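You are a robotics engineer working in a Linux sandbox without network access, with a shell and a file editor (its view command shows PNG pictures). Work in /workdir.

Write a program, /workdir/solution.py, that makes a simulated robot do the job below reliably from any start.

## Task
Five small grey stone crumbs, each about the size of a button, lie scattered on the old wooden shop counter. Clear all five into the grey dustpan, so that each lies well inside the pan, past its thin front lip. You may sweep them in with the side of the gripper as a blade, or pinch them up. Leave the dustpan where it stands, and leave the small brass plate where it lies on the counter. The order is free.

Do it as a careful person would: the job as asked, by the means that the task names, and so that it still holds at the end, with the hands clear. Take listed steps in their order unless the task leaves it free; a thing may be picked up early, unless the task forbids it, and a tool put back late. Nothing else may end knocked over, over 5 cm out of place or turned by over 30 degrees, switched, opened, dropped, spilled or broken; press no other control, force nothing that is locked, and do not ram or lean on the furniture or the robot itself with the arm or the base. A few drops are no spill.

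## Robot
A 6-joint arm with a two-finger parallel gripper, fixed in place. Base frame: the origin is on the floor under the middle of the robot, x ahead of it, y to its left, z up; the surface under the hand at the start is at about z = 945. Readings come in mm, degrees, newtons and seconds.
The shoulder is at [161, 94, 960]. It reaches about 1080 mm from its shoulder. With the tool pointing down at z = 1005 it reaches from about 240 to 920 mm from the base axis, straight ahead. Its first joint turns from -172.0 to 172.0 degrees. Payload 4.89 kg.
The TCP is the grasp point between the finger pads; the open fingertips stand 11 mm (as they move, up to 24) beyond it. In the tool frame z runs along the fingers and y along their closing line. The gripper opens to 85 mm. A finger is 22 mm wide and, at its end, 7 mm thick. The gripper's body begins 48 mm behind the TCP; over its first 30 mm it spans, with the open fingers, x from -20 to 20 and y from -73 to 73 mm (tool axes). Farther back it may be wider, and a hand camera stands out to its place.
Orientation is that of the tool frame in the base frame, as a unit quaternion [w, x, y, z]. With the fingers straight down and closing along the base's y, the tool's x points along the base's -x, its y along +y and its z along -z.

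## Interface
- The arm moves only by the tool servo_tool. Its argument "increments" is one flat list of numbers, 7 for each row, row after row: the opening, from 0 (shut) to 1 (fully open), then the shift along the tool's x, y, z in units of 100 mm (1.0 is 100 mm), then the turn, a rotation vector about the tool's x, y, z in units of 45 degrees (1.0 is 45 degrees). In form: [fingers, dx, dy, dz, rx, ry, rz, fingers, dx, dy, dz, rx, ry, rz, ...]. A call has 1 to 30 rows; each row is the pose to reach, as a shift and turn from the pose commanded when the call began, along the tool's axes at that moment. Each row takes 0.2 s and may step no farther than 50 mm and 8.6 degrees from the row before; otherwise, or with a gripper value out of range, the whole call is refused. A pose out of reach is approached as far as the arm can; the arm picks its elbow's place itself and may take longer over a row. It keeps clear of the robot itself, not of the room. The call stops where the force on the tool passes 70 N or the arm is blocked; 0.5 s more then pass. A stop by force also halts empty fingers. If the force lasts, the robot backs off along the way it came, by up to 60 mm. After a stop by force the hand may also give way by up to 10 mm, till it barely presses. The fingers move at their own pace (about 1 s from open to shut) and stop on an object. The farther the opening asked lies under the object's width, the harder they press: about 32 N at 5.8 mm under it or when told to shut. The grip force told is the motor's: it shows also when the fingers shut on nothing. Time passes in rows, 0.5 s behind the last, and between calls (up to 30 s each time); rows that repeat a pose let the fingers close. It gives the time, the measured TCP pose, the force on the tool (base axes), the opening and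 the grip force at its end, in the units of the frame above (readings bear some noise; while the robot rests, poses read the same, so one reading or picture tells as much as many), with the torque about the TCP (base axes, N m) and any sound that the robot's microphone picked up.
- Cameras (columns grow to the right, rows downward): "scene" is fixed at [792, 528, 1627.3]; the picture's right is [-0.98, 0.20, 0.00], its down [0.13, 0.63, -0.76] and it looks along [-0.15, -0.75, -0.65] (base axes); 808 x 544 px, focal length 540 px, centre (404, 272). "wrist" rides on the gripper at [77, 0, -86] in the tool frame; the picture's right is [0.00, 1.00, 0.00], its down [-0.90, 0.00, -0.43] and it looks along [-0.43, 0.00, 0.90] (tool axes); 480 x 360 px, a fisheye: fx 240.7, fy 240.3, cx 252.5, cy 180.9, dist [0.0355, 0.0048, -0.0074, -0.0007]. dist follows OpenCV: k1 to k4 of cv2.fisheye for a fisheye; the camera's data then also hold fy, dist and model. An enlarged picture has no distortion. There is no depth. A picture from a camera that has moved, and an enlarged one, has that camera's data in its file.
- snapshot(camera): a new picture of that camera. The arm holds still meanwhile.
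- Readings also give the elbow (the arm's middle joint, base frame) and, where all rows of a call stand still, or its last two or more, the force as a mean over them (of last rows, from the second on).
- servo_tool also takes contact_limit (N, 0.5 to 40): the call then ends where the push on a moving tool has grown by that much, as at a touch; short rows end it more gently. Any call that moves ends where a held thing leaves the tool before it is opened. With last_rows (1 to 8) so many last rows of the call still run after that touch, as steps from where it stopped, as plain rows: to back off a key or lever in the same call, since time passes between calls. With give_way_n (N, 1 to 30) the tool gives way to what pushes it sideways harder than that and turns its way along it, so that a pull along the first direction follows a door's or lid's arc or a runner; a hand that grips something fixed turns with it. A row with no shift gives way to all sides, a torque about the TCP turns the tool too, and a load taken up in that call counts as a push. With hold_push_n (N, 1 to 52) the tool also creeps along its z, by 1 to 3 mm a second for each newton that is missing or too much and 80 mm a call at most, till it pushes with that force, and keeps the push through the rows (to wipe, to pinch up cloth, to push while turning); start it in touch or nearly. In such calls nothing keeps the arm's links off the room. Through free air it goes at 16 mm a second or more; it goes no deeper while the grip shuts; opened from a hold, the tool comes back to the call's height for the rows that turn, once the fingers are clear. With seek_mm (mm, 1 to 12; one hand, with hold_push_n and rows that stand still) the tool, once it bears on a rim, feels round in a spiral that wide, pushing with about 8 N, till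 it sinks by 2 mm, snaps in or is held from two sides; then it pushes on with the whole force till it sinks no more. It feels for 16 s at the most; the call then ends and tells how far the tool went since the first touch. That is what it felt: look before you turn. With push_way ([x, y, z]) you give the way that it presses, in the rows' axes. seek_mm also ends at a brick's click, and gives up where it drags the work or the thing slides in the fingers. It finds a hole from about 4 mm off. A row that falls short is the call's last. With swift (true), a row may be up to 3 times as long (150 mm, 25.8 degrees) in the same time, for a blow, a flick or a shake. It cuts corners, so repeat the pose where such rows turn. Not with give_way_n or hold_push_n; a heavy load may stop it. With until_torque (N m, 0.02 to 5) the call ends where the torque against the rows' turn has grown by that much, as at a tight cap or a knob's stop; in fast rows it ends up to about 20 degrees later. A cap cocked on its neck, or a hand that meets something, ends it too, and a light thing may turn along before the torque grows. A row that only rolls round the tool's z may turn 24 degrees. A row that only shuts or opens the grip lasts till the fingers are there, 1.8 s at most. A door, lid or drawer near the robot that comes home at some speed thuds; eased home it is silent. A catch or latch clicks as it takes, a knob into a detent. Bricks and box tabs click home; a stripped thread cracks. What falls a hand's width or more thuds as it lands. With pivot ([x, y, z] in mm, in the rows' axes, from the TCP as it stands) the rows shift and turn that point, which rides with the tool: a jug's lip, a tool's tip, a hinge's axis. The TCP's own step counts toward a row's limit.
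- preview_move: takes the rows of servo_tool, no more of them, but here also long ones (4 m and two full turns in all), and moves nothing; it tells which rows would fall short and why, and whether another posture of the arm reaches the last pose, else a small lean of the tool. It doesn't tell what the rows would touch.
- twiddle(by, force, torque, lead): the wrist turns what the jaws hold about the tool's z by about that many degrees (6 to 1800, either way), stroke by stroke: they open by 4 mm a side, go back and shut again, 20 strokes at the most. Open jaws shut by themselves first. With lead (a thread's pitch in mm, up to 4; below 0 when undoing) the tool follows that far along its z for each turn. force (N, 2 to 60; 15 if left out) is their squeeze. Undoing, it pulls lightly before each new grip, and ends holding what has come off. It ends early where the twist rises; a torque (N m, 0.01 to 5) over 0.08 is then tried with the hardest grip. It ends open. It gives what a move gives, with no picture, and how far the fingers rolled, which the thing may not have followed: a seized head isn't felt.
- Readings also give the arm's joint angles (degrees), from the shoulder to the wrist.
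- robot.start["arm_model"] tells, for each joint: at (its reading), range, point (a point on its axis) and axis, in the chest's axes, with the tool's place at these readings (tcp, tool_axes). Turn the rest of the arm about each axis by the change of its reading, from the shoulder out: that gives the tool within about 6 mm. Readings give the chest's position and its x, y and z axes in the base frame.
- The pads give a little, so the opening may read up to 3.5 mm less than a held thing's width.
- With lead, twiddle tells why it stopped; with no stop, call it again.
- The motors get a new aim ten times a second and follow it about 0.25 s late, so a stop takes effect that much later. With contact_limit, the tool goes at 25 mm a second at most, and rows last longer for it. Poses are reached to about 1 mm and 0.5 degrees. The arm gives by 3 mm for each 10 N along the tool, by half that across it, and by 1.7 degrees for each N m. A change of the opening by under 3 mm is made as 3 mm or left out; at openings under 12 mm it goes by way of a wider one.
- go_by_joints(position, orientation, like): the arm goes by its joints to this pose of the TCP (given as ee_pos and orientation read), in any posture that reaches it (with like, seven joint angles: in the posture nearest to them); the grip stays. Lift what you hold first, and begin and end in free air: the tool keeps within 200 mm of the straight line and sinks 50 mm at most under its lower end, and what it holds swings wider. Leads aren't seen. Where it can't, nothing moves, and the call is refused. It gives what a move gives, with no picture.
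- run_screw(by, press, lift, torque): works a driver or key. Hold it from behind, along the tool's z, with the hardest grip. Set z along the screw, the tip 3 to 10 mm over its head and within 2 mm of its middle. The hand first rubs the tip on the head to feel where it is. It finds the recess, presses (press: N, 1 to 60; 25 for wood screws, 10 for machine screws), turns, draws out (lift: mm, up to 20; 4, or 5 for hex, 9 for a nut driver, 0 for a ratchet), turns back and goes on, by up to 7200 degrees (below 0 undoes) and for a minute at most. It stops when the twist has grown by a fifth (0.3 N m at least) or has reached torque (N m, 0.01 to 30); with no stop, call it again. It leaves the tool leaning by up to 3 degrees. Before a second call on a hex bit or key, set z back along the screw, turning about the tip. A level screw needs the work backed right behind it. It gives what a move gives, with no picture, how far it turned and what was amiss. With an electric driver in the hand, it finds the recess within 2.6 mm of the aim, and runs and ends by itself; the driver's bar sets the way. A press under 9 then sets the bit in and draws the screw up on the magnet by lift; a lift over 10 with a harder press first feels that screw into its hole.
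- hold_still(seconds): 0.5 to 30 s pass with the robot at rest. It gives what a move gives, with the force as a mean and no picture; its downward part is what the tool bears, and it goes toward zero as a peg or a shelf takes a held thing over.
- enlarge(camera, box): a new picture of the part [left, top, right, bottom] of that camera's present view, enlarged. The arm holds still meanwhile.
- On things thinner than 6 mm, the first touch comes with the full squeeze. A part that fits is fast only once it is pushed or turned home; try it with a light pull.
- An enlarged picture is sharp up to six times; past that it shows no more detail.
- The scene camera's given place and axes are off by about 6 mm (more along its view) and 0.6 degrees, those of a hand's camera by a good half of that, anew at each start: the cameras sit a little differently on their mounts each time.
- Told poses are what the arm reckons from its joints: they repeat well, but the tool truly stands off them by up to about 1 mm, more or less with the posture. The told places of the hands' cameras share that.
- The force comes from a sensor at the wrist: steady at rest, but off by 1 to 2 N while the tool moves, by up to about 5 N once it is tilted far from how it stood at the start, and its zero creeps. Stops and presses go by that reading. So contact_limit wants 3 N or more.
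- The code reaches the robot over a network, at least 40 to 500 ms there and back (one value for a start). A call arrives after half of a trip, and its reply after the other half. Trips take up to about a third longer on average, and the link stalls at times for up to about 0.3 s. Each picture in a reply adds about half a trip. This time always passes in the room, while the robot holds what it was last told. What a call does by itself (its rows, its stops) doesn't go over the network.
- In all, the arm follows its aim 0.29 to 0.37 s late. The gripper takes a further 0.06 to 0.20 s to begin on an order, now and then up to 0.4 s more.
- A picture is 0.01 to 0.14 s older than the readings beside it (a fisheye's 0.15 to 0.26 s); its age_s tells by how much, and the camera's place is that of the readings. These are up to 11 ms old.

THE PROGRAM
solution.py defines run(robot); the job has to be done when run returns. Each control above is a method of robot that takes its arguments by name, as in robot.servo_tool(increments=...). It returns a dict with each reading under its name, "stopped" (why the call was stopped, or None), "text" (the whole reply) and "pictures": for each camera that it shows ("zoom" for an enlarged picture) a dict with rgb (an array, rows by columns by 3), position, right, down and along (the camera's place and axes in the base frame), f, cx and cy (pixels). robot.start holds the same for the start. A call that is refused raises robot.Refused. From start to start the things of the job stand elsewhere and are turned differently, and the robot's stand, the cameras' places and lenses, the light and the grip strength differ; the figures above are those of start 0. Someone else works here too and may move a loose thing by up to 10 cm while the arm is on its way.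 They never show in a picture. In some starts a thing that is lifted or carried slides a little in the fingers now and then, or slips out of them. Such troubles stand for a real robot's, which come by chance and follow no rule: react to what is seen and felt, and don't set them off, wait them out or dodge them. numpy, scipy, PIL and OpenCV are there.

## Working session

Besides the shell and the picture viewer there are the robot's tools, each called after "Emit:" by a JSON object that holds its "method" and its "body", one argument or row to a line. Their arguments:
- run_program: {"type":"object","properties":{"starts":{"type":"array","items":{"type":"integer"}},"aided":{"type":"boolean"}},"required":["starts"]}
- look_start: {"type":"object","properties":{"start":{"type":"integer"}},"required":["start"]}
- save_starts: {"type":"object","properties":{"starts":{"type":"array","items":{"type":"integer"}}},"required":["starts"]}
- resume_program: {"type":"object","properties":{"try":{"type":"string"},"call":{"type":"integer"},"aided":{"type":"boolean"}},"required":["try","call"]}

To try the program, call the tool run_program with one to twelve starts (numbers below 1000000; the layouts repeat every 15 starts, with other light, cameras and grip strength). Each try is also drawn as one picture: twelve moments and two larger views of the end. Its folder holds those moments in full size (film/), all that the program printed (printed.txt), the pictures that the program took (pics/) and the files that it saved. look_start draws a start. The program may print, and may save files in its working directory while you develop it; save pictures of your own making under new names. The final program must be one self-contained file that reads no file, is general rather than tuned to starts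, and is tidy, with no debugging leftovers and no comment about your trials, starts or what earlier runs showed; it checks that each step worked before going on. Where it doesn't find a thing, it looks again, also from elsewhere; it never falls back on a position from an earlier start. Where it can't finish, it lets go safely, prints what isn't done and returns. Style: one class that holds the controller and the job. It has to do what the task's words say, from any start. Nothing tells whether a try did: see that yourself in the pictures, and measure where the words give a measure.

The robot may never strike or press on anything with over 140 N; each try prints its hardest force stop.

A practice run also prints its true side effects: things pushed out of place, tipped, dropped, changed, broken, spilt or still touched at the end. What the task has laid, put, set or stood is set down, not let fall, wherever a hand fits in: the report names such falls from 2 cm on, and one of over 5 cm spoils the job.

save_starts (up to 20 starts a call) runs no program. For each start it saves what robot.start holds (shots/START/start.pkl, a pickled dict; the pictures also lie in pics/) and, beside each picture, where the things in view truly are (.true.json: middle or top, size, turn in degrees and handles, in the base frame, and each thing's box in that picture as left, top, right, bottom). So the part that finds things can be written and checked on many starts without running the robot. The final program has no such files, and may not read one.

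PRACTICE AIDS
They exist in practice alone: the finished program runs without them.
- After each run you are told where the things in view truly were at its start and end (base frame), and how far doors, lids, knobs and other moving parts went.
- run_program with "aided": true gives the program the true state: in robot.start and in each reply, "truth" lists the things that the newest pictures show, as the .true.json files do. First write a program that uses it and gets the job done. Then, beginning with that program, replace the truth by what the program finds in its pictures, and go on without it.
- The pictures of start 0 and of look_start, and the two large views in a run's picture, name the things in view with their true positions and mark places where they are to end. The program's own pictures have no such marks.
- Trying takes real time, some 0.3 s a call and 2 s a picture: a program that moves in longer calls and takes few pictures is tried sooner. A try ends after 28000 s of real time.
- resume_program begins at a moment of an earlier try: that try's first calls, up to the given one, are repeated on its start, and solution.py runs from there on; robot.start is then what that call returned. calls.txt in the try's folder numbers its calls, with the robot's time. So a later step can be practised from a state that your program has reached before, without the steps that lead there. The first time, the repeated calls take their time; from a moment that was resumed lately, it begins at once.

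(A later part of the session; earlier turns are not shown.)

```bash
cd /workdir && python3 dev/summ.py 'runs/021*' | sed -E 's/(W ){4,}/W.. /g; s/(noaim ){4,}/noaim.. /g; s/(\[ W no\] ){2,}/[no].. /g; s/CAL True \[[^]]*\]//' | cut -c1-600; head -48 runs/021_start130/log.txt | cut -c1-190
```

```text
== runs/021_start121
S5 P0 [   30@2L OK] P1 [ 26@-2L 25@-40L 26@56L OK] P2 [no].. [ 28@2L OK] P3 [ 24@-0L 25@-43L OK] P4 [ W push906>839 32@1l4L W push851>785 31@-42L 31@56L OK] P5 
390.8 END inside 5 pics 64  [[50, 61], [52, -1], [88, 35], [50, -59], [100, -14]]
== runs/021_start127
S10 P0 [   27@2L 28@-43L OK] P1 [ W push878>811 31@-2L OK] P2 [ W push870>802 27@-2L OK] P3 [ 31@-2L OK] P4 [ W no] [ 29@-1L 28@-43L OK] P5 
306.2 END inside 5 pics 57  [[109, 73], [62, 61], [50, 1], [101, 0], [60, -59]]
== runs/021_start129
S8 P0 [   28@0L OK] P1 [ 27@0L0 26@-41L OK] P2 [ 31@2L OK] P3 [ 31@-2L 31@-42L 31@56L 31@1M OK] P4 [ 24@1L OK] P5 
293.4 END inside 5 pics 58  [[61, 59], [109, 45], [51, 2], [99, -15], [62, -59]]
== runs/021_start130
S6 P0 [ W no] [   30@-0L 31@-42L 31@53L OK] P! [ 26@-1M OK] P! [ 27@35L OK] P! [ 29@-56L 29@48M 27@-20L 29@-43M 30@78L OK] P! [ W push830>763 30@2L OK] P! [no].. P! S0 S0 W [no].. W [no].. W W W [ W no] W [no].. W.. [ W no] W W [no].. W [no].. W W [no].. W [ W no] W W W P! S0 S3 [no].. W [no].. W [no].. W [no].. W [ W no] W W W [ W no] W [no].. W W [no].. W [ W no] W W [ W no] W [ W no] W.. [no].. W P! S4 [no].. S3 [no].. 
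1391.4 END inside 0 pics 566  []
== runs/021_start131
S9 P0 [ W no] [   29@-0L0 W no] [ W push848>782 25@-44L 25@57L 24@2M OK] P1 [ 29@-0L OK] P2 [ 31@-1L 30@-42L 30@54L OK] P3 [ W push851>784 32@-8L OK] P4 [ 28@1L 29@-42L OK] P5 
366.2 END inside 5 pics 67  [[59, 59], [99, 31], [60, -4], [109, -31], [63, -63]]
== runs/021_start138
S9 P0 [   24@1L OK] P1 [ 27@2L OK] P2 [ 31@-0L 31@-41L OK] P3 [ 28@-0L OK] P4 [ W no] [ 30@2L OK] P5 
201.9 END inside 5 pics 53  [[50, -58], [47, -2], [50, 60], [91, 30], [99, -30]]
== runs/021_start143
S6 P0 [   29@1L OK] P1 [ 29@2L 30@-41L OK] P2 [ 25@1L OK] P3 [ W push839>772 33@-1L OK] P4 [ 32@2L 32@-42L OK] P5 
247.7 END inside 5 pics 56  [[91, -32], [50, -61], [99, 17], [49, 1], [51, 60]]
== runs/021_start144
S7 P0 [ W no] [   27@1L 25@-42L OK] P1 [ 27@-2L OK] P2 [ 30@-2L 29@-43L 30@55L 30@-0M 30@34L 29@-56L 30@47M OK] P3 [ W no] [ 30@-1L OK] P4 [ 23@0L OK] P5 
403.8 END inside 5 pics 69  [[61, 60], [110, 47], [52, 3], [101, -13], [63, -57]]
  0.0 SCAN 21 (864,-213 p44 34x26 ) (370,-212 p52 25x23 ) (596,-55 p65 25x20 ) (474,-222 p67 29x22 ) (538,-178 p72 34x22 ) (217,-289 p99 26x8 )
 16.9   see 180 [ 508. -615.] pic 24 (482,-510 p33 29x16 ) (461,-512 p33 25x13 ) (443,-513 p33 21x10 ) (543,-509 p33 29x20 ) (561,-511 p33 23x15 ) (697,-541 p18 32x23 ) (405,-779 p15 27x16 )
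 16.9 PAN True [ 512.22 -720.74    1.65]  lean 15 inside []
 16.9 FETCH [ 216. -289.] r 329 pan [454. 260.]
 20.8   see 95 [ 216. -289.] pic 25 
 22.9   see 150 [ 216. -289.] pic 26 (123,-425 p12 38x15 ) (408,-315 p14 39x21 )
 22.9 NOPICK
 22.9 FETCH [ 537. -179.] r 510 pan [538. -68.]
 26.2   see 95 [ 537. -179.] pic 27 (471,-206 p33 28x20 ) (533,-164 p47 30x22 )
 26.2   follow [-6.53 -0.26 -0.08]
 28.3   see 95 [ 534. -165.] pic 29 (471,-206 p31 28x21 ) (534,-164 p44 30x23 )
 31.8   see 95 [ 534. -165.] pic 30 (535,-160 p39 30x21 ) (474,-199 p45 27x13 )
 37.6   see 95 [ 534. -165.] pic 31 (474,-210 p24 28x21 ) (536,-168 p45 32x21 )
 37.6 CAL True [-3.4  1.8  0. ] scene [-1.  0.  0.]
 39.7   see 95 [ 534. -165.] pic 32 (475,-206 p31 29x21 ) (537,-164 p47 32x20 )
 39.7  pinch [ 538. -165.] k 30 turn 0 real -0 twist 70 lean 0 floor 0 open 35 cost 0 tilt 
 43.4    move [ 538. -165.  964.] [51.  0.] NO tip h -0.6 w 33.7 g 0.0 F [0.0, -0.4, 2.0] row 1: F changed by as much as was asked; the commanded pos str 461
 64.2   squeeze L True 17.7>18.9/24.4 22.4>22.6/0.0 18.3>18.5/0.0 22.4>22.6/0.1 18.0>18.5/0.0 22.4>22.6/0.1 17.7>18.1/1.3 22.4>22.9/0.0 17.4>18.1/0.8 22.4>22.9/0.1 17.1>17.8/2.7 h 2.7
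 65.7    move [ 537. -165.  988.] [51. -0.] NO tip h 16.7 w 16.6 g 0.1 F [0.0, 0.0, 0.2]  str 474
 71.7   see 95 [ 534. -165.] pic 33 (475,-206 p30 28x21 ) (537,-164 p46 31x23 )
 74.1   see 95 [ 538. -164.] pic 34 (475,-206 p34 27x21 ) (537,-163 p29 32x24 )
 74.1  pinch [ 537. -163.] k 31 turn -42 real -42 twist 30 lean 0 floor 0 open 41 cost 0 tilt 
 77.8    move [ 537. -163.  964.] [11.  0.] NO tip h -1.4 w 41.4 g 0.1 F [-0.6, 0.2, 0.9] row 1: F changed by as much as was asked; the commanded pos str 459
 95.2   squeeze L True 23.7>24.8/2.5 20.5>24.1/18.2 27.6>27.8/0.2 23.5>24.1/1.4 27.6>27.8/0.1 23.2>23.7/1.5 27.6>27.4/0.0 22.9>24.1/1.9 27.6>27.8/0.1 22.6>23.7/2.9 h 0.8
 96.8    move [ 538. -163.  986.] [11.  0.] NO tip h 14.3 w 22.9 g 0.0 F [-0.4, -1.1, -0.2]  str 471
101.8   see 95 [ 538. -164.] pic 35 (475,-206 p29 28x20 ) (537,-164 p44 31x22 )
105.1   see 95 [ 538. -164.] pic 36 (537,-164 p41 31x22 ) (473,-202 p44 25x13 )
105.1  pinch [ 537. -165.] k 31 turn 55 real 53 twist -60 lean 0 floor 0 open 42 cost 1 tilt 
108.8    move [ 537. -165.  964.] [-79.   0.] NO tip h -0.3 w 32.6 g 0.4 F [-0.8, -0.3, 2.1] row 1: F changed by as much as was asked; the commanded pos str 460
121.6   squeeze L True 24.6>25.5/2.0 21.4>21.8/1.0 18.2>20.7/20.5 24.2>24.4/0.0 20.1>21.1/1.6 24.2>24.1/0.1 19.8>21.1/2.8 h 0.5
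123.0    move [ 536. -165.  986.] [-79.   0.] ok tip h 16.2 w 21.1 g 3.2 F [-0.6, 0.1, -0.1]  str 471
123.0 PICKED
123.0   route [(50, 0, 29)] lean 0
124.2    move [ 536. -165.  998.] [-79.  -0.] ok tip h 28.9 w 21.1 g 3.3 F [0.3, 0.1, 0.0]  str 478
128.5    move [ 508. -671.  998.] [-56.   0.] ok tip h 29.5 w 21.1 g 2.4 F [0.8, 1.6, 0.0]  str 751
130.1    move [ 508. -671.  966.] [-56.  -0.] NO tip h 19.7 w 21.1 g 3.7 F [0.6, -0.7, 0.9] row 1: F changed by as much as was asked; the commanded pos str 741
131.2    move [ 508. -671.  990.] [-56.  -0.] ok tip h 21.4 w 21.1 g 2.4 F [-0.4, -0.7, 0.0]  str 750
136.0 PAN False [ 512.22 -720.74    1.65]  lean 15 inside []
146.7 FETCH [595. -56.] r 538 pan [ 656. -136.]
150.4   see 95 [595. -56.] pic 44 (597,-40 p41 26x19 )
150.4   follow None
153.2   see 95 [598. -40.] pic 46 (598,-39 p36 28x19 )
153.2  pinch [599. -40.] k 26 turn 0 real -1 twist -10 lean 0 floor 0 open 34 cost 1 tilt 
156.9    move [599. -40. 964.] [-14.   0.] NO tip h -0.7 w 34.0 g 0.1 F [0.0, -0.1, 1.4] row 1: F changed by as much as was asked; the commanded pos str 491
160.9   squeeze M True 16.7>17.0/1.0 13.5>15.2/20.4 h 0.6
162.4    move [598. -40. 986.] [-14.   0.] ok tip h 15.5 w 15.2 g 19.9 F [-0.1, -0.3, 0.0]  str 502
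162.4 PICKED
162.4   route [(50, 0, 29)] lean 0
```

View /workdir/runs/021_start130/film.png

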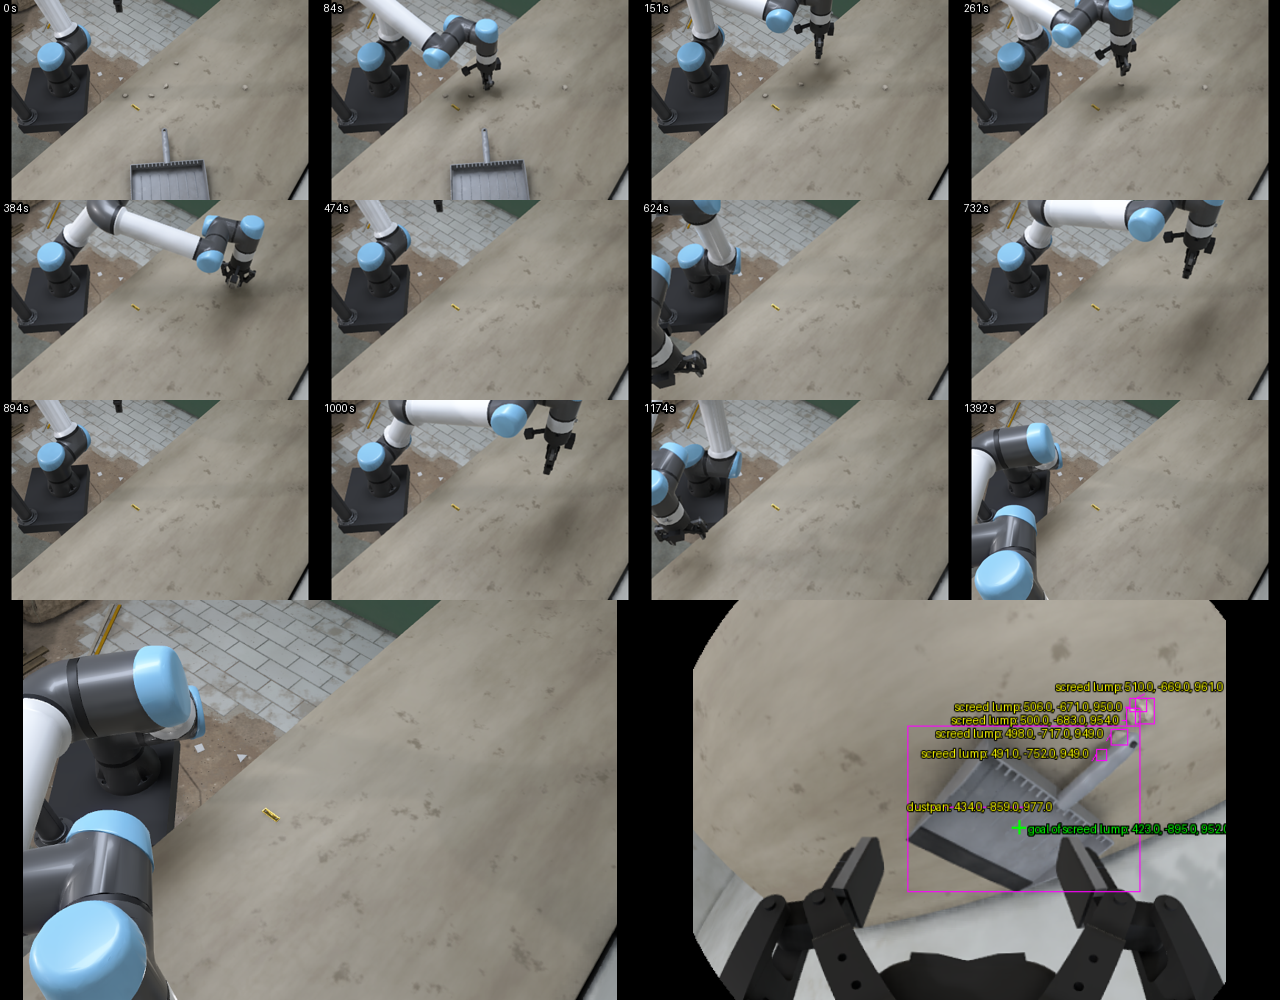

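```bash
cd /workdir; wc -l dev/*.py; cat dev/A.py
```

```text
   323 dev/A.py
   335 dev/A_v1.py
   626 dev/B.py
   541 dev/B_v1.py
    96 dev/W.py
    31 dev/X0.py
    41 dev/X1.py
    19 dev/a.py
   124 dev/collect1.py
    94 dev/collect2.py
    27 dev/common.py
   952 dev/cur.py
   101 dev/exp1.py
    93 dev/exp2.py
  1031 dev/last_inject.py
    26 dev/lay.py
     9 dev/mont.py
   283 dev/part1.py
    87 dev/part2.py
    15 dev/pm.py
    12 dev/pm2.py
    12 dev/pm3.py
    21 dev/summ.py
    19 dev/t1.py
    35 dev/t2.py
    17 dev/t3.py
    32 dev/t4.py
    40 dev/t5.py
    22 dev/t6.py
     8 dev/tab.py
  5072 total
"""Pinch five stone crumbs off the counter and set them down inside the dustpan."""
from itertools import product
from types import SimpleNamespace

import cv2
import numpy as np
from scipy import ndimage
from scipy.sparse.csgraph import shortest_path
from scipy.spatial.transform import Rotation

CRUMBS = 5
CRUMB_HEIGHT, CRUMB_MAX_LENGTH = 12.0, 44.0
COUNTER_Z = 945.0
UP = np.array([0.0, 0.0, 1.0])

# The arm and the hand (mm).
SHOULDER = np.array([60.0, 0.0, 960.0])
WRIST_BACK, WRIST_SIDE, WRIST_OUT = 242.0, 127.0, 100.0
MAX_STRETCH = 795.0
UPRIGHT_RADIUS, WORK_RADIUS = 830.0, 1000.0
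# Behind this line on its right the arm would meet the robot's body: normal, distance.
BODY_LINE = np.array([0.94, -0.34]), 230.0
LEAST_YAW = np.radians(-172)
FULL_OPENING, OPENING_SPARE = 85.0, 14.0
FINGER_HALF_WIDTH, FINGER_THICKNESS, TIP_LENGTH = 11.0, 7.0, 24.0
ROWS_PER_CALL, TURN_PER_ROW = 24, np.radians(7)

# The dustpan (mm): x runs from the middle of its back wall to the lip's edge.
PAN_LENGTH, PAN_HALF_WIDTH, PAN_FLOOR = 213.0, 121.0, 4.0
LIP_START, WELL_INSIDE = 170.0, 135.0
FLOOR_X, FLOOR_HEIGHT = (LIP_START - 4, LIP_START, PAN_LENGTH), (PAN_FLOOR, 7.5, 0.5)
WALL_X, WALL_HEIGHT = (0.0, 50.0, PAN_LENGTH), (47.0, 47.0, 1.0)
HANDLE_LENGTH, HANDLE_HALF_WIDTH, HANDLE_HEIGHT = 129.0, 12.0, (42.0, 62.0)
PAN_MIDDLE = np.array([80.0, 0.0])
PAN_BLUENESS = 0.18

# How far the fingertips stay from a place that the wrist camera looks at (mm).
CLOSE_LOOK, PAN_LOOK, WIDE_LOOK = 85.0, 180.0, 215.0
# A crumb is carried just clear of what lies below, so that a slip is no real fall (mm).
CARRY_CLEARANCE = 13.0

# How crisp a crumb's edges are at least, in units of the picture's grain.
FAINT_EDGE, FAINT, CLEAR = 4.2, 11.0, 15.0

# Sloping faces squeeze a stone out of a hard grip, so most pinches are light ones.
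# They are tried in turn: degrees from the crumb's long axis, and whether the hold is firm.
PINCHES = ((0, False), (-42, False), (55, False), (0, True), (35, False),
           (-58, False), (48, True), (-20, False), (-42, True), (80, False))
GRIP_FELT, GRIP_LIGHT, GRIP_FIRM = 0.9, 2.0, 12.0    # N
FORK_OPENING, PUSH_LENGTH = 10.0, 60.0
MAX_VISITS, MAX_ATTEMPTS = 150, 24


class CrumbClearer:
    """Finds the pan and the crumbs in pictures, and moves the crumbs one at a time.

    A posture of the hand is the array (x, y, z of the TCP, yaw, lean).
    """

    def __init__(self, robot):
        self.robot = robot
        self.state = robot.start
        self.opening = FULL_OPENING
        self.gripping = False
        self.camera_shift = np.zeros(3)   # error of the wrist camera's place, tool axes
        self.scene_shift = np.zeros(3)    # error of the scene camera's place, base axes
        self.calibrated = False
        self.home = self.present_posture()
        self.first_pose = self.pose()
        self.first_views = {camera: self.prepare(picture, camera)
                            for camera, picture in robot.start["pictures"].items()}
        self.counter_blue = {}            # the counter's blueness, for each camera
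        self.counter = None               # normal, near edge, far edge
        self.pan = None                   # x, y, yaw
        self.brass = np.empty((0, 2))     # points of the brass plate
        self.inside = []                  # crumbs seen well inside the pan
        self.loose = []                   # sightings still to be visited, the surest last
        self.least_peak = CLEAR           # how crisp a sighting has to be for that
        self.bare = []                    # places that proved to hold no crumb
        self.pinches = 0                  # pinches tried since the last crumb came in
        self.arrivals = 0                 # carries that ended at the pan

    # ---------------------------------------------------------------- geometry

    @staticmethod
    def turn(angle):
        return np.array([[np.cos(angle), -np.sin(angle)], [np.sin(angle), np.cos(angle)]])

    @staticmethod
    def at_height(xy, height):
        """Points that lie so high over the counter."""
        xy = np.asarray(xy, float)
        z = np.broadcast_to(COUNTER_Z + np.asarray(height, float), xy.shape[:-1])
        return np.concatenate([xy, z[..., None]], axis=-1)

    def from_pan(self, local, pan=None):
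        pan = self.pan if pan is None else pan
        return np.asarray(local, float) @ self.turn(pan[2]).T + pan[:2]

    def to_pan(self, xy):
        return (np.asarray(xy, float) - self.pan[:2]) @ self.turn(self.pan[2])

    def over_pan(self, xy, margin=0.0):
        local = self.to_pan(xy)
        return ((local[..., 0] > -margin) & (local[..., 0] < PAN_LENGTH + margin)
                & (abs(local[..., 1]) < PAN_HALF_WIDTH + margin))

    def over_counter(self, xy, margin=0.0):
        normal, near, far = self.counter
        depth = np.asarray(xy) @ normal
        return (depth > near + margin) & (depth < far - margin)

    @staticmethod
    def radius(xy):
        return np.linalg.norm(np.asarray(xy) - SHOULDER[:2], axis=-1)

    def within_reach(self, xy, margin=0.0):
        normal, distance = BODY_LINE
        return (self.radius(xy) < WORK_RADIUS) & (np.asarray(xy) @ normal > distance + margin)

    @staticmethod
    def bearing(xy):
        return np.arctan2(xy[1] - SHOULDER[1], xy[0] - SHOULDER[0])

    @staticmethod
    def tip_length(opening):
        """How far the fingertips stand beyond the TCP; they swing out as the jaws shut."""
        return np.sqrt(57.0 ** 2 - (opening / 2 - 6.2) ** 2) - 32.5

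    def pose(self):
        w, x, y, z = self.state["orientation"]
        return np.array(self.state["ee_pos"], float), Rotation.from_quat([x, y, z, w])

    # ---------------------------------------------------------------- pictures

    def look(self, camera, box=None):
        """A new picture, enlarged if a box is given, with its camera's place corrected."""
        if box is None:
            picture = self.robot.snapshot(camera=camera)["pictures"][camera]
        else:
            box = [int(v) for v in box]
            picture = self.robot.enlarge(camera=camera, box=box)["pictures"]["zoom"]
        return self.prepare(picture, camera)

    def prepare(self, picture, camera):
        shift = self.scene_shift if camera == "scene" else self.pose()[1].apply(self.camera_shift)
        view = SimpleNamespace(**picture, camera=camera, fisheye=picture.get("model") == "fisheye")
        view.position = np.asarray(view.position, float) + shift
        view.axes = np.array([view.right, view.down, view.along], float)
        view.rgb = view.rgb.astype(np.float32)
        return view

    @staticmethod
    def project(view, points):
        """Pixels (column, row) of points in the base frame."""
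        x, y, z = np.moveaxis((points - view.position) @ view.axes.T, -1, 0)
        if view.fisheye:
            off_axis = np.hypot(x, y) + 1e-9
            angle = np.arctan2(off_axis, z)
            bent = angle * (1 + sum(k * angle ** (2 * i + 2) for i, k in enumerate(view.dist)))
            scale = np.where(angle < 1.1, bent / off_axis, 1e3)
        else:
            scale = 1 / np.maximum(z, 1e-3)
        fy = getattr(view, "fy", view.f)
        return np.stack([view.cx + view.f * x * scale, view.cy + fy * y * scale], axis=-1) - 0.5

    @staticmethod
    def rays(view, columns, rows):
        """Directions through pixels of a picture without distortion."""
        x, y = (columns + 0.5 - view.cx) / view.f, (rows + 0.5 - view.cy) / view.f
        return np.stack([x, y, np.ones_like(x)], axis=-1) @ view.axes

    @staticmethod
    def along_rays(view, rays, height):
        """Where rays from the camera come down to a height over the counter."""
        length = (COUNTER_Z + height - view.position[2]) / np.minimum(rays[..., 2], -1e-6)
        return view.position[:2] + rays[..., :2] * length[..., None]

    @staticmethod
    def colours(rgb):
        """Brightness, blueness and redness; the last two hardly change in a shadow."""
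        red, green, blue = np.moveaxis(rgb + 2.0, -1, 0)
        return (red + green + blue) / 3, np.log(2 * blue / (red + green)), np.log(red / green)

    def unhidden(self, view, points):
        """Which points the robot leaves free to the camera's sight."""
        tcp, tool = self.pose()
        sight = points - view.position
        if view.camera == "wrist":
            tip = self.tip_length(self.state["width"]) + (16 if self.holding() else 3)
            edge = tcp + tool.apply([FINGER_HALF_WIDTH, 0, tip]) - view.position
            return sight @ np.cross(edge, tool.apply([0, 1, 0])) < 0
        sight = sight / np.linalg.norm(sight, axis=-1, keepdims=True)
        elbow, wrist = np.array(self.state["elbow"]), tcp - WRIST_BACK * tool.apply(UP)
        free = np.ones(points.shape[:-1], bool)
        links = ((SHOULDER, elbow, 130), (elbow, wrist, 150), (wrist, tcp - 50 * tool.apply(UP), 100))
        for first, last, girth in links:
            for centre in np.linspace(first, last, 7) - view.position:
                free &= centre @ centre - np.maximum(sight @ centre, 0) ** 2 > girth ** 2
        return free

    def holding(self):
        return self.gripping and self.state["gripper_force"] > GRIP_FELT and self.state["width"] > 6

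    def flatten(self, view, centre, half, step, height=0.0):
        """The picture as a map, seen from above, of a level square about `centre`."""
        line = np.arange(-half, half, step)
        xy = np.stack(np.meshgrid(line, line), axis=-1) + centre
        points = self.at_height(xy, height)
        pixels = self.project(view, points).astype(np.float32)
        smooth = cv2.GaussianBlur(view.rgb, (0, 0), 0.8)
        rgb = cv2.remap(smooth, pixels, None, cv2.INTER_LINEAR, borderMode=cv2.BORDER_REPLICATE)
        in_frame = ((pixels > 0) & (pixels < np.array(view.rgb.shape[1::-1]) - 1)).all(axis=-1)
        light, blue, red = self.colours(rgb)
        seen = in_frame & (light > 12) & self.unhidden(view, points)
        return SimpleNamespace(xy=xy, step=step, seen=seen, light=light, blue=blue, red=red)

    # ---------------------------------------------------------------- counter and pan

    def find_counter(self, view):
        """The counter is the straight band of even colour that fills most of the arm's reach."""
        chart = self.flatten(view, SHOULDER[:2], 1200, 5)
        radius = self.radius(chart.xy)
        seen = chart.seen & (radius < 1200)
        reach = seen & (radius > 450) & (radius < 850)
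        if reach.sum() < 1000:
            return False
        tints = np.stack([chart.blue / 0.07, chart.red / 0.04], axis=-1)
        usual = max(tints[reach][::reach.sum() // 50],
                    key=lambda tint: (np.linalg.norm(tints[reach] - tint, axis=-1) < 0.5).sum())
        wood = np.linalg.norm(tints - usual, axis=-1) < 1.0
        votes = np.where(wood, 1.0, -0.5)[seen]
        best, band = -np.inf, None
        for angle in np.radians(np.arange(-90, 90, 0.5)):
            normal = self.turn(angle)[:, 0]
            bins = (chart.xy[seen] @ normal / chart.step).clip(0).astype(int)
            total = np.cumsum(np.bincount(bins, votes))
            far = np.argmax(total - np.minimum.accumulate(total))
            near = np.argmin(total[:far + 1])
            if total[far] - total[near] > best:
                best = total[far] - total[near]
                band = normal, (near + 1) * chart.step, (far + 1) * chart.step
        if band[2] - band[1] > 300:
            self.counter = band
            self.counter_blue[view.camera] = np.median(chart.blue[reach & wood])
        return self.counter is not None

    def pan_outlines(self, view, pan):
        """The pan's body, handle and lip as the camera sees them against the counter."""
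        body = [(x, side * PAN_HALF_WIDTH, z) for side in (-1, 1)
                for x, z in zip((0.0,) + WALL_X, (0.0,) + WALL_HEIGHT)]
        handle = [(x, side * HANDLE_HALF_WIDTH, z) for side in (-1, 1)
                  for x in (-HANDLE_LENGTH, 0.0) for z in HANDLE_HEIGHT]
        lip = [(x, side * PAN_HALF_WIDTH, z) for side in (-1, 1)
               for x, z in ((LIP_START, PAN_FLOOR), (PAN_LENGTH, 0.0))]
        outlines = []
        for part in map(np.array, (body, handle, lip)):
            corners = self.at_height(self.from_pan(part[:, :2], pan), part[:, 2])
            outlines.append(self.along_rays(view, corners - view.position, 0.0))
        return outlines

    @staticmethod
    def fill(chart, outlines):
        mask = np.zeros(chart.seen.shape, np.uint8)
        for outline in outlines:
            corners = np.round(16 * (outline - chart.xy[0, 0]) / chart.step).astype(np.int32)
            cv2.fillConvexPoly(mask, cv2.convexHull(corners), 1, shift=4)
        return mask

    def fit_pan(self, view, guess=None):
        """Lay the pan's outline over its grey body and dark lip. None if it is not in view."""
        chart = self.flatten(view, SHOULDER[:2], WORK_RADIUS + 100, 6)
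        seen = chart.seen & self.over_counter(chart.xy, 20)
        if view.camera not in self.counter_blue:
            bare = seen if guess is None else seen & ~self.over_pan(chart.xy, 40)
            if bare.sum() < 500:
                return None
            self.counter_blue[view.camera] = np.median(chart.blue[bare])
        if guess is None:
            grey = seen & (chart.blue - self.counter_blue[view.camera] > PAN_BLUENESS / 2)
            density = cv2.GaussianBlur(grey.astype(np.float32), (0, 0), 70 / chart.step)
            centre = chart.xy[np.unravel_index(density.argmax(), density.shape)]
            starts = [(*centre, yaw) for yaw in np.radians(np.arange(0, 360, 20))]
        else:
            centre = self.from_pan(PAN_MIDDLE, guess)
            starts = [(*centre, guess[2])]
        chart = self.flatten(view, centre, 340, 2.0)
        seen = chart.seen & self.over_counter(chart.xy, 8)
        if seen.sum() < 2000:
            return None
        blue = chart.blue - self.counter_blue[view.camera]
        grey = (seen * np.clip((blue - PAN_BLUENESS / 2) / 0.04, -1, 1)).astype(np.float32)
        shade = chart.light / np.percentile(chart.light[seen], 60)
        dark = (seen * np.clip((0.62 - shade) / 0.1, -1, 1)).astype(np.float32)

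        def pose_of(middle):
            return np.array([*(middle[:2] - self.turn(middle[2]) @ PAN_MIDDLE), middle[2]])

        def score(middle):
            *solid, lip = self.pan_outlines(view, pose_of(middle))
            return (cv2.sumElems(grey * self.fill(chart, solid))[0]
                    + cv2.sumElems(dark * self.fill(chart, [lip]))[0])

        def climb(middle, strides):
            best = score(middle)
            for stride in strides:
                moves = np.vstack([np.eye(3), -np.eye(3)]) * [stride, stride, stride / 120]
                for _ in range(20):
                    gain, k = max((score(middle + move) - best, k) for k, move in enumerate(moves))
                    if gain <= 2 * stride:
                        break
                    middle, best = middle + moves[k], best + gain
            return best, middle

        _, middle = max((climb(np.array(start), (24, 12)) for start in starts), key=lambda c: c[0])
        pan = pose_of(climb(middle, (6, 3, 1.5, 0.7))[1])
        *solid, lip = self.pan_outlines(view, pan)
        body, lip = (seen & (self.fill(chart, part) > 0) for part in (solid, [lip]))
        if body.sum() * chart.step ** 2 < 15000 or grey[body].mean() < 0.5:
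            return None
        if lip.sum() > 500 and dark[lip].mean() < -0.5:
            return None
        return pan
```

```bash
cd /workdir; sed -n 1,420p dev/B.py
```

```text
    # ---------------------------------------------------------------- crumbs

    @staticmethod
    def crumb_of(points, peak=0.0):
        """A crumb's outline, middle, length, width and long axis from points on its edges."""
        outline = cv2.convexHull(points.astype(np.float32))[:, 0].astype(float)
        angles = np.radians(np.arange(0, 180, 10))
        directions = np.stack([np.cos(angles), np.sin(angles)])
        spans = outline @ directions
        middles, sizes = (spans.max(axis=0) + spans.min(axis=0)) / 2, np.ptp(spans, axis=0)
        return SimpleNamespace(outline=outline, xy=2 * (directions * middles).mean(axis=1),
                               length=sizes.max(), width=sizes.min(), peak=peak,
                               axis=np.angle(sizes @ np.exp(2j * angles)) / 2)

    def crumbs_of(self, crisp, xy, pixel, peak):
        """The crumb that some edges outline; in a larger cluster, one for each thick core."""
        crumbs = [self.crumb_of(xy[crisp], peak)]
        if crumbs[0].length > CRUMB_MAX_LENGTH and peak > CLEAR:
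            solid = ndimage.binary_fill_holes(ndimage.distance_transform_edt(~crisp) < 2 / pixel)
            depth, crumbs = ndimage.distance_transform_edt(solid) * pixel - 2, []
            while depth.max() > 6.5:
                distance = np.linalg.norm(xy - xy.reshape(-1, 2)[depth.argmax()], axis=-1)
                part = crisp & (distance < depth.max() + 4)
                crumbs += [self.crumb_of(xy[part], peak)] if part.any() else []
                depth[distance < max(depth.max() + 6, 18)] = 0
        return [crumb for crumb in crumbs
                if crumb.width > 8 and 13 < crumb.length <= CRUMB_MAX_LENGTH]

    @staticmethod
    def crispness(view, wood):
        """The strength of sharp edges within the wood-coloured part, in units of the grain nearby."""
        level, weight = np.log(view.rgb.mean(axis=-1) + 20), wood.astype(np.float32) + 1e-6
        fine, coarse = (cv2.GaussianBlur(level * weight, (0, 0), blur) / cv2.GaussianBlur(weight, (0, 0), blur)
                        for blur in (1.2, 3.6))
        edges = np.hypot(cv2.Sobel(fine - coarse, -1, 1, 0), cv2.Sobel(fine - coarse, -1, 0, 1))
        usual = np.percentile(edges[wood], 35)
        grain = ndimage.percentile_filter(np.where(wood, edges, usual)[::8, ::8], 35, size=17)
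        grain = cv2.resize(np.maximum(grain, 0.7 * usual), edges.shape[::-1])
        return (ndimage.distance_transform_edt(wood) > 4) * edges / (grain + 1e-4)

    def stone_on_pan(self, view, xy, free, pixel):
        """Pixels within the pan's outline that are neither its grey floor nor its dark lip."""
        light, blue, _ = self.colours(cv2.GaussianBlur(view.rgb, (0, 0), 1.0 / pixel))
        grey = blue - self.counter_blue[view.camera] > 0.6 * PAN_BLUENESS
        pan = free & grey & self.over_pan(xy, 8) & (self.to_pan(xy)[..., 0] > 4)
        pan = ndimage.binary_opening(pan, iterations=3).astype(np.uint8)
        if pan.any():
            cv2.fillConvexPoly(pan, cv2.convexHull(cv2.findNonZero(pan)), 1)
        stone = (pan > 0) & ~grey & (light > 0.6 * np.median(light[free]))
        core = ndimage.distance_transform_edt(stone) > 3 / pixel
        return core if not core.any() else stone & (ndimage.distance_transform_edt(~core) < 5 / pixel)

    def find_crumbs(self, view):
        """The crumbs in an enlarged picture; the wrist camera also notes the brass plate.

        Crumbs have the counter's colour, but crisp edges; stains and shadows are blurred.
        """
        rays = self.rays(view, *np.indices(view.rgb.shape[:2])[::-1])
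        xy = self.along_rays(view, rays, 4.0)
        xy = self.along_rays(view, rays, 4.0 + PAN_FLOOR * self.over_pan(xy))
        free = self.unhidden(view, self.at_height(xy, 4.0)) & self.over_counter(xy, -10)
        if free.sum() < 5000:
            return []
        middle = self.at_height(np.median(xy[free], axis=0), 0.0)
        pixel = np.linalg.norm(middle - view.position) / view.f
        blue = self.colours(cv2.GaussianBlur(view.rgb, (0, 0), 2.0))[1] - self.counter_blue[view.camera]
        wood = ndimage.distance_transform_edt(free & (blue > -0.17) & (blue < 0.6 * PAN_BLUENESS)) > 5
        edges = self.crispness(view, wood) if wood.any() else np.zeros(wood.shape)
        if view.camera == "wrist":
            brass = ndimage.binary_opening(free & (blue < -0.25), iterations=2)
            self.brass = np.vstack([self.brass, xy[brass][::20]])
            edges[self.stone_on_pan(view, xy, free, pixel)] = 3 * FAINT

        labels, count = ndimage.label(edges > FAINT_EDGE, np.ones((3, 3)))
        strong = ndimage.maximum(edges, labels, np.arange(count + 1)) > 6.5
        lines = (strong & (np.bincount(labels.ravel()) > 12))[labels] & (labels > 0)
        groups, _ = ndimage.label(ndimage.distance_transform_edt(~lines) < 2.5 / pixel)
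        crumbs = []
        for number in np.unique(groups[lines]):
            group = lines & (groups == number)
            peak = min(np.percentile(edges[group], 95), 9 * FAINT)
            parts, _ = ndimage.label(group & (edges > 0.27 * peak), np.ones((3, 3)))
            crisp = (np.bincount(parts.ravel()) > 12)[parts] & (parts > 0)
            if peak > FAINT and crisp.sum() * pixel > 60:
                crumbs += self.crumbs_of(crisp, xy, pixel, peak)
        return crumbs

    def crumbs_about(self, xy, half):
        """The crumbs in the wrist camera's enlarged picture of the place about `xy`."""
        (tcp, tool), (first_tcp, first_tool) = self.pose(), self.first_pose
        lens = self.first_views["wrist"]
        point = first_tcp + (first_tool * tool.inv()).apply(self.at_height(xy, 0.0) - tcp)
        size = np.array(lens.rgb.shape[1::-1])
        reach = min(lens.f * np.arctan2(half, np.linalg.norm(point - lens.position)), size.min() / 2)
        centre = np.clip(self.project(lens, point), reach, size - reach)
        return self.find_crumbs(self.look("wrist", [*(centre - reach), *(centre + reach)]))

    def is_inside(self, xy, depth=WELL_INSIDE):
        return self.over_pan(xy) and self.to_pan(xy)[0] < depth

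    def forget(self, xy, reach):
        self.loose = [crumb for crumb in self.loose if np.linalg.norm(crumb.xy - xy) > reach]

    def note(self, crumbs):
        """Put those crumbs on the list that are worth a visit, in place of earlier sightings."""
        for crumb in crumbs:
            if (crumb.peak > self.least_peak and self.within_reach(crumb.xy, -30)
                    and not self.is_inside(crumb.xy)
                    and all(np.linalg.norm(crumb.xy - xy) > 15 for xy in self.bare)):
                self.forget(crumb.xy, 15)
                self.loose.append(crumb)
        self.loose = sorted(self.loose, key=lambda crumb: crumb.peak)[-2 * CRUMBS:]

    # ---------------------------------------------------------------- moving

    @staticmethod
    def tool_frame(yaw, lean):
        """Fingers down, closing across `yaw`; a lean points them ahead, for more reach."""
        return Rotation.from_euler("ZY", [yaw, np.pi - lean])

    def posture(self, xy, height, yaw, lean, back=0.0):
        """The fingertips so high over a place, and then drawn back along the tool."""
        tips = self.at_height(xy, height + FINGER_HALF_WIDTH * np.sin(lean))
        tcp = tips - (TIP_LENGTH + back) * self.tool_frame(yaw, lean).apply(UP)
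        return np.array([*tcp, yaw, lean])

    def present_posture(self):
        tcp, tool = self.pose()
        closing, along = tool.apply([[0, 1, 0], UP])
        swing = np.arctan2(-closing[0], closing[1]) - self.bearing(tcp)
        yaw = self.bearing(tcp) + (swing + np.pi) % (2 * np.pi) - np.pi
        return np.array([*tcp, yaw, np.arctan2(along[:2] @ self.turn(yaw)[:, 0], -along[2])])

    def fingertips(self):
        """The place of the fingertips and the height of their lowest corner."""
        tcp, tool = self.pose()
        tips = tcp + tool.apply([0, 0, TIP_LENGTH])
        return tips[:2], tips[2] - COUNTER_Z - abs(tool.apply([FINGER_HALF_WIDTH, 0, 0])[2])

    def stretch(self, posture):
        """How far upper arm and forearm have to span for a posture."""
        along = self.tool_frame(*posture[3:]).apply(UP)
        wrist = posture[:3] - WRIST_BACK * along - SHOULDER
        aside = np.arcsin(min(WRIST_SIDE / np.hypot(*wrist[:2]), 1.0))
        outward, sideways = self.turn(np.arctan2(wrist[1], wrist[0]) - aside).T
        offset = np.cross(along, [*sideways, 0.0])
        joint = wrist - WRIST_OUT * offset / np.linalg.norm(offset)
        return np.hypot(joint[:2] @ outward, joint[2])

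    def lean_for(self, xy, yaw, stations, least=0.0, most=36.0):
        """The least lean that reaches each (height, back) station over a place, or None."""
        if yaw < LEAST_YAW or not self.within_reach(xy, -15):
            return None
        for lean in np.radians(np.arange(least, most, 1.5)):
            if all(self.stretch(self.posture(xy, height, yaw, lean, back)) < MAX_STRETCH
                   for height, back in stations):
                return lean
        return None

    def move(self, posture, step=40.0, **options):
        """Go straight to a posture. False after a touch, a lost crumb or a short fall."""
        held = self.holding()
        for _ in range(5):
            here, (tcp, tool) = self.present_posture(), self.pose()
            change = posture - here
            count = 1 + int(max(np.linalg.norm(change[:3]) / step,
                                np.linalg.norm(change[3:]) / TURN_PER_ROW))
            rows = []
            for between in np.linspace(here, posture, count + 1)[1:ROWS_PER_CALL + 1]:
                shift = tool.inv().apply(between[:3] - tcp) / 100
                turn = (tool.inv() * self.tool_frame(*between[3:])).as_rotvec() / (np.pi / 4)
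                rows += [self.opening / FULL_OPENING, *shift.tolist(), *turn.tolist()]
            self.state = self.robot.servo_tool(increments=rows, **options)
            stopped = self.state["stopped"]
            if (held and not self.holding()) or (stopped and "left the tool" not in stopped):
                return False
            if not stopped and count <= ROWS_PER_CALL:
                break
        return np.linalg.norm(self.pose()[0] - posture[:3]) < 6

    def rise(self, distance, **options):
        return self.move(self.present_posture() + [0, 0, distance, 0, 0], **options)

    def set_opening(self, opening):
        self.opening = float(np.clip(opening, 0, FULL_OPENING))
        self.state = self.robot.servo_tool(increments=([self.opening / FULL_OPENING] + [0.0] * 6) * 3)

    def withdraw(self):
        """Draw the hand back along the fingers until it is clear of the pan."""
        posture, (_, height) = self.present_posture(), self.fingertips()
        if height < CLOSE_LOOK - 15:
            posture[:3] -= (CLOSE_LOOK - height) * self.pose()[1].apply(UP)
            self.move(posture)

    def hover(self, xy, distance, least_lean=0.0):
        """Bring the open hand over a place, to look at it."""
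        normal, _, far = self.counter
        xy = xy - normal * max(xy @ normal - far + 130, 0)
        xy = xy + BODY_LINE[0] * max(BODY_LINE[1] - xy @ BODY_LINE[0], 0)
        yaw = self.bearing(xy)
        lean = self.lean_for(xy, yaw, [(0, distance)], least_lean, 48)
        self.withdraw()
        self.opening = FULL_OPENING
        return lean is not None and self.move(self.posture(xy, 0, yaw, lean, distance))

    # ---------------------------------------------------------------- searching

    def work_area(self, spacing, margin=0.0):
        """A grid of places on the counter within the arm's reach."""
        normal, near, far = self.counter
        grid = np.array(list(product(np.arange(near + margin, far - margin, spacing),
                                     np.arange(-WORK_RADIUS, WORK_RADIUS, spacing))))
        places = grid @ [normal, [-normal[1], normal[0]]]
        return places[(self.radius(places) > 280) & self.within_reach(places, -60)]

    def find_pan(self):
        """Find the counter and the pan, with the hand swung aside if they are hidden."""
        for swing in np.radians([0, 25, -25]):
            xy = SHOULDER[:2] + self.turn(swing) @ (self.home[:2] - SHOULDER[:2])
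            if swing or self.pan is not None:
                self.withdraw()
                self.move(np.array([*xy, self.home[2], self.home[3] + swing, self.home[4]]))
            for camera in ("scene", "wrist"):
                view = self.look(camera)
                pan = self.fit_pan(view) if self.counter or self.find_counter(view) else None
                if pan is not None:
                    self.pan = pan
                    return True
        return False

    def scan_scene(self):
        """Go over the counter in overlapping enlargements of the scene camera."""
        lens = self.first_views["scene"]
        size = np.array(lens.rgb.shape[1::-1])
        pixels = self.project(lens, self.at_height(self.work_area(25), 0.0))
        found = []
        for tile in product(range(5), repeat=2):
            corner = size * tile * 3 / 16
            if (abs(pixels - corner - size / 8) < size * 3 / 32).all(axis=1).any():
                found += self.find_crumbs(self.look("scene", [*corner, *(corner + size / 4)]))
        self.note(crumb for crumb in found if not self.over_pan(crumb.xy))

    def look_around(self, xy):
        if self.hover(xy, WIDE_LOOK):
            self.note(self.crumbs_about(xy, 150))

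    def close_look(self, xy):
        """The crumb nearest to `xy`, seen from just above, or None. Other crumbs are noted."""
        crumbs = [crumb for crumb in self.crumbs_about(xy, 95)
                  if not self.is_inside(crumb.xy, WELL_INSIDE - 15)]
        nearest = min((crumb for crumb in crumbs
                       if np.linalg.norm(crumb.xy - xy) < (80 if crumb.peak > CLEAR else 30)),
                      key=lambda crumb: np.linalg.norm(crumb.xy - xy), default=None)
        if nearest is not None:
            self.forget(nearest.xy, 30)
        self.note(crumb for crumb in crumbs if crumb is not nearest)
        return nearest

    def calibrate_wrist_camera(self, xy):
        """Find where the camera truly sits: seen from three sides, a crumb must keep its place."""
        equations, sightings = [], []
        for yaw in self.bearing(xy) + np.radians([0, -75, 75]):
            crumb = self.close_look(xy) if self.move(self.posture(xy, 0, yaw, 0, CLOSE_LOOK)) else None
            if crumb is None:
                return
            equations += list(np.hstack([np.eye(2), -self.pose()[1].as_matrix()[:2, :2]]))
            sightings += list(crumb.xy)
        solution, misfit, *_ = np.linalg.lstsq(equations, sightings, rcond=None)
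        if misfit.sum() < 10 and np.linalg.norm(solution[2:]) < 15:
            self.camera_shift[:2] += solution[2:]
            self.calibrated = True

    def look_in_pan(self):
        """Measure the pan from above and count what lies in it. False if it is not there."""
        middle = self.from_pan([PAN_LENGTH / 2, 0])
        if not self.hover(middle, PAN_LOOK, least_lean=15):
            return False
        pan = self.fit_pan(self.look("wrist"), self.pan)
        if pan is None:
            return False
        self.pan = pan
        crumbs = self.crumbs_about(middle, 180)
        self.inside = [crumb for crumb in crumbs if self.is_inside(crumb.xy) and self.over_pan(crumb.xy, -7)]
        self.loose = [crumb for crumb in self.loose if not self.over_pan(crumb.xy)]
        self.note(crumbs)
        return True

    def check_pan(self):
        return self.look_in_pan() or (self.find_pan() and self.look_in_pan())

    def pan_seems_moved(self):
        pan = self.fit_pan(self.look("scene"), self.pan)
        return pan is not None and np.linalg.norm(pan[:2] - self.pan[:2]) > 25

    def take_stock(self):
        """Find everything from afar, then set those places right by a close look at the pan."""
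        if not self.find_pan():
            return False
        self.scan_scene()
        seen_from_afar, rough = list(self.loose), self.from_pan(PAN_MIDDLE)
        if not self.check_pan():
            return False
        shift = self.from_pan(PAN_MIDDLE) - rough
        if np.linalg.norm(shift) < 45:
            self.scene_shift[:2] = shift
            normal, near, far = self.counter
            self.counter = normal, near + shift @ normal, far + shift @ normal
            for crumb in seen_from_afar:
                crumb.xy, crumb.outline = crumb.xy + shift, crumb.outline + shift
        sightings, self.loose = self.loose, []
        self.note(sightings)
        return True

    def searches(self):
        """Ever more thorough looks for missing crumbs; it yields after each of them."""
        for least_peak in (CLEAR, CLEAR, FAINT):
            self.least_peak = least_peak
            self.check_pan()
            self.scan_scene()
            yield True
            self.move(self.home)
            self.scan_scene()
            yield True
            places = list(self.work_area(210, margin=90))
            while places:
                here = self.fingertips()[0]
                self.look_around(places.pop(np.linalg.norm(places - here, axis=1).argmin()))
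                yield True
            self.bare.clear()

    # ---------------------------------------------------------------- planning

    def floor_height(self, xy):
        """The height of the pan's floor or lip at each place; zero on the counter."""
        return self.over_pan(xy, 4) * np.interp(self.to_pan(xy)[..., 0], FLOOR_X, FLOOR_HEIGHT)

    def wall_height(self, xy, margin):
        """The greatest height of the pan's walls and handle within `margin` of each place."""
        x, y = np.moveaxis(self.to_pan(xy), -1, 0)
        body = self.over_pan(xy, margin)
        wall = body & ((x < margin) | (abs(y) > PAN_HALF_WIDTH - margin))
        handle = (x > -HANDLE_LENGTH - margin) & (x < margin + 5) & (abs(y) < HANDLE_HALF_WIDTH + margin)
        return np.max([wall * np.interp(x - margin, WALL_X, WALL_HEIGHT),
                       handle * HANDLE_HEIGHT[1]], axis=0)

    def hand_fits(self, posture, opening):
        """Whether the hand stays clear of the pan's walls and handle, and of the room's wall."""
        finger = opening / 2 + FINGER_THICKNESS
        # Height over the fingertips, extent along the tool's x, half extent along its y.
        layers = ((3, -11, 11, finger), (20, -11, 11, finger + 1), (43, -14, 14, finger + 24),
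                  (62, -20, 20, 73), (92, -45, 105, 73))
        local = np.concatenate([
            list(product(np.linspace(front, rear, 5), np.linspace(-half, half, 19), [TIP_LENGTH - up]))
            for up, front, rear, half in layers])
        points = posture[:3] + self.tool_frame(*posture[3:]).apply(local)
        normal, _, far = self.counter
        return ((points[:, 2] > COUNTER_Z + self.wall_height(points[:, :2], 5)).all()
                and (points[:, :2] @ normal).max() < far - 35)

    def neighbours(self, crumb):
        """Points of the brass plate and of all other crumbs."""
        return np.vstack([self.brass] + [other.outline for other in self.loose + self.inside
                                         if np.linalg.norm(other.xy - crumb.xy) > 10])

    def plan_grasp(self, crumb, yaws, wish):
        """The pinch that comes nearest to the wished yaw while it is upright, low and clear."""
        stations = [(CRUMB_HEIGHT + CARRY_CLEARANCE, 0), (0, CLOSE_LOOK)]
        others = self.neighbours(crumb)
        square = np.array(list(product(np.linspace(-1, 1, 5), np.linspace(-1, 1, 9))))
        grasps = []
        for yaw in yaws:
            lean = self.lean_for(crumb.xy, yaw, stations)
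            if lean is None:
                continue
            turn = self.turn(yaw)
            across = (crumb.outline - crumb.xy) @ turn[:, 1]
            opening = np.ptp(across) + OPENING_SPARE
            footprint = np.array([FINGER_HALF_WIDTH, opening / 2 + FINGER_THICKNESS])
            low_corner = min(25 * lean, 5)    # leaning pads reach lowest at their near corner
            for offset in (0, -5, 5, -10, 10):
                xy = crumb.xy + turn @ [low_corner + offset, (across.max() + across.min()) / 2]
                swept = xy + square * footprint @ turn.T
                floor = max(self.floor_height(swept).max(), min(self.wall_height(swept, 5).max(), 17))
                lean = self.lean_for(xy, yaw, stations)
                if lean is None or not self.hand_fits(self.posture(xy, floor, yaw, lean), opening):
                    continue
                crowding = 4 - (abs((others - xy) @ turn) - footprint).max(axis=1).min(initial=4)
                cost = (35 * abs(np.sin(yaw - wish)) + 25 * lean + abs(offset)
                        + floor ** 2 / 2 + 8 * crowding)
                grasps.append(SimpleNamespace(xy=xy, yaw=yaw, lean=lean, opening=opening,
                                              floor=floor, cost=cost))
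                if not crowding and not floor:
                    break
        return min(grasps, key=lambda grasp: grasp.cost, default=None)

    def awkwardness(self, xy):
        """Zero where the upright hand can pinch from all sides; more with distance and walls."""
        blocked = sum(not self.hand_fits(self.posture(xy, 0, yaw, 0), 40)
                      for yaw in self.bearing(xy) + np.radians(np.arange(-75, 90, 30)))
        return blocked + max(self.radius(xy) - UPRIGHT_RADIUS, 0) / 10

    def plan_push(self, crumb):
        """A clear push over the bare counter to a less awkward place, or None."""
        others, pushes = self.neighbours(crumb), []
        for twist, sense in product(np.radians(np.arange(-90, 90, 6)), (-1, 1)):
            yaw = self.bearing(crumb.xy) + twist
            way = sense * self.turn(yaw)[:, 0]
            run_up = 7 + FINGER_HALF_WIDTH - ((crumb.outline - crumb.xy) @ way).min()
            first, goal = crumb.xy - run_up * way, crumb.xy + PUSH_LENGTH * way
            last, track = goal - (run_up - 7) * way, np.linspace(first, goal, 9)
            lean = self.lean_for(max(first, last, key=self.radius), yaw, [(0, 0), (0, CLOSE_LOOK)], most=45)
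            if (lean is not None and self.over_counter(track, 45).all()
                    and self.within_reach(goal) and not self.over_pan(track, 15).any()
                    and np.linalg.norm(others[:, None] - track, axis=-1).min(initial=99) > 22
                    and all(self.hand_fits(self.posture(xy, 0, yaw, lean), FORK_OPENING) for xy in track)):
                pushes.append(SimpleNamespace(xy=first, yaw=yaw, lean=lean, floor=0.0, last=last, goal=goal,
                                              cost=self.awkwardness(goal) + self.radius(goal) / 1000 + lean))
        push = min(pushes, key=lambda push: push.cost, default=None)
        helps = push is not None and self.awkwardness(push.goal) < self.awkwardness(crumb.xy)
```

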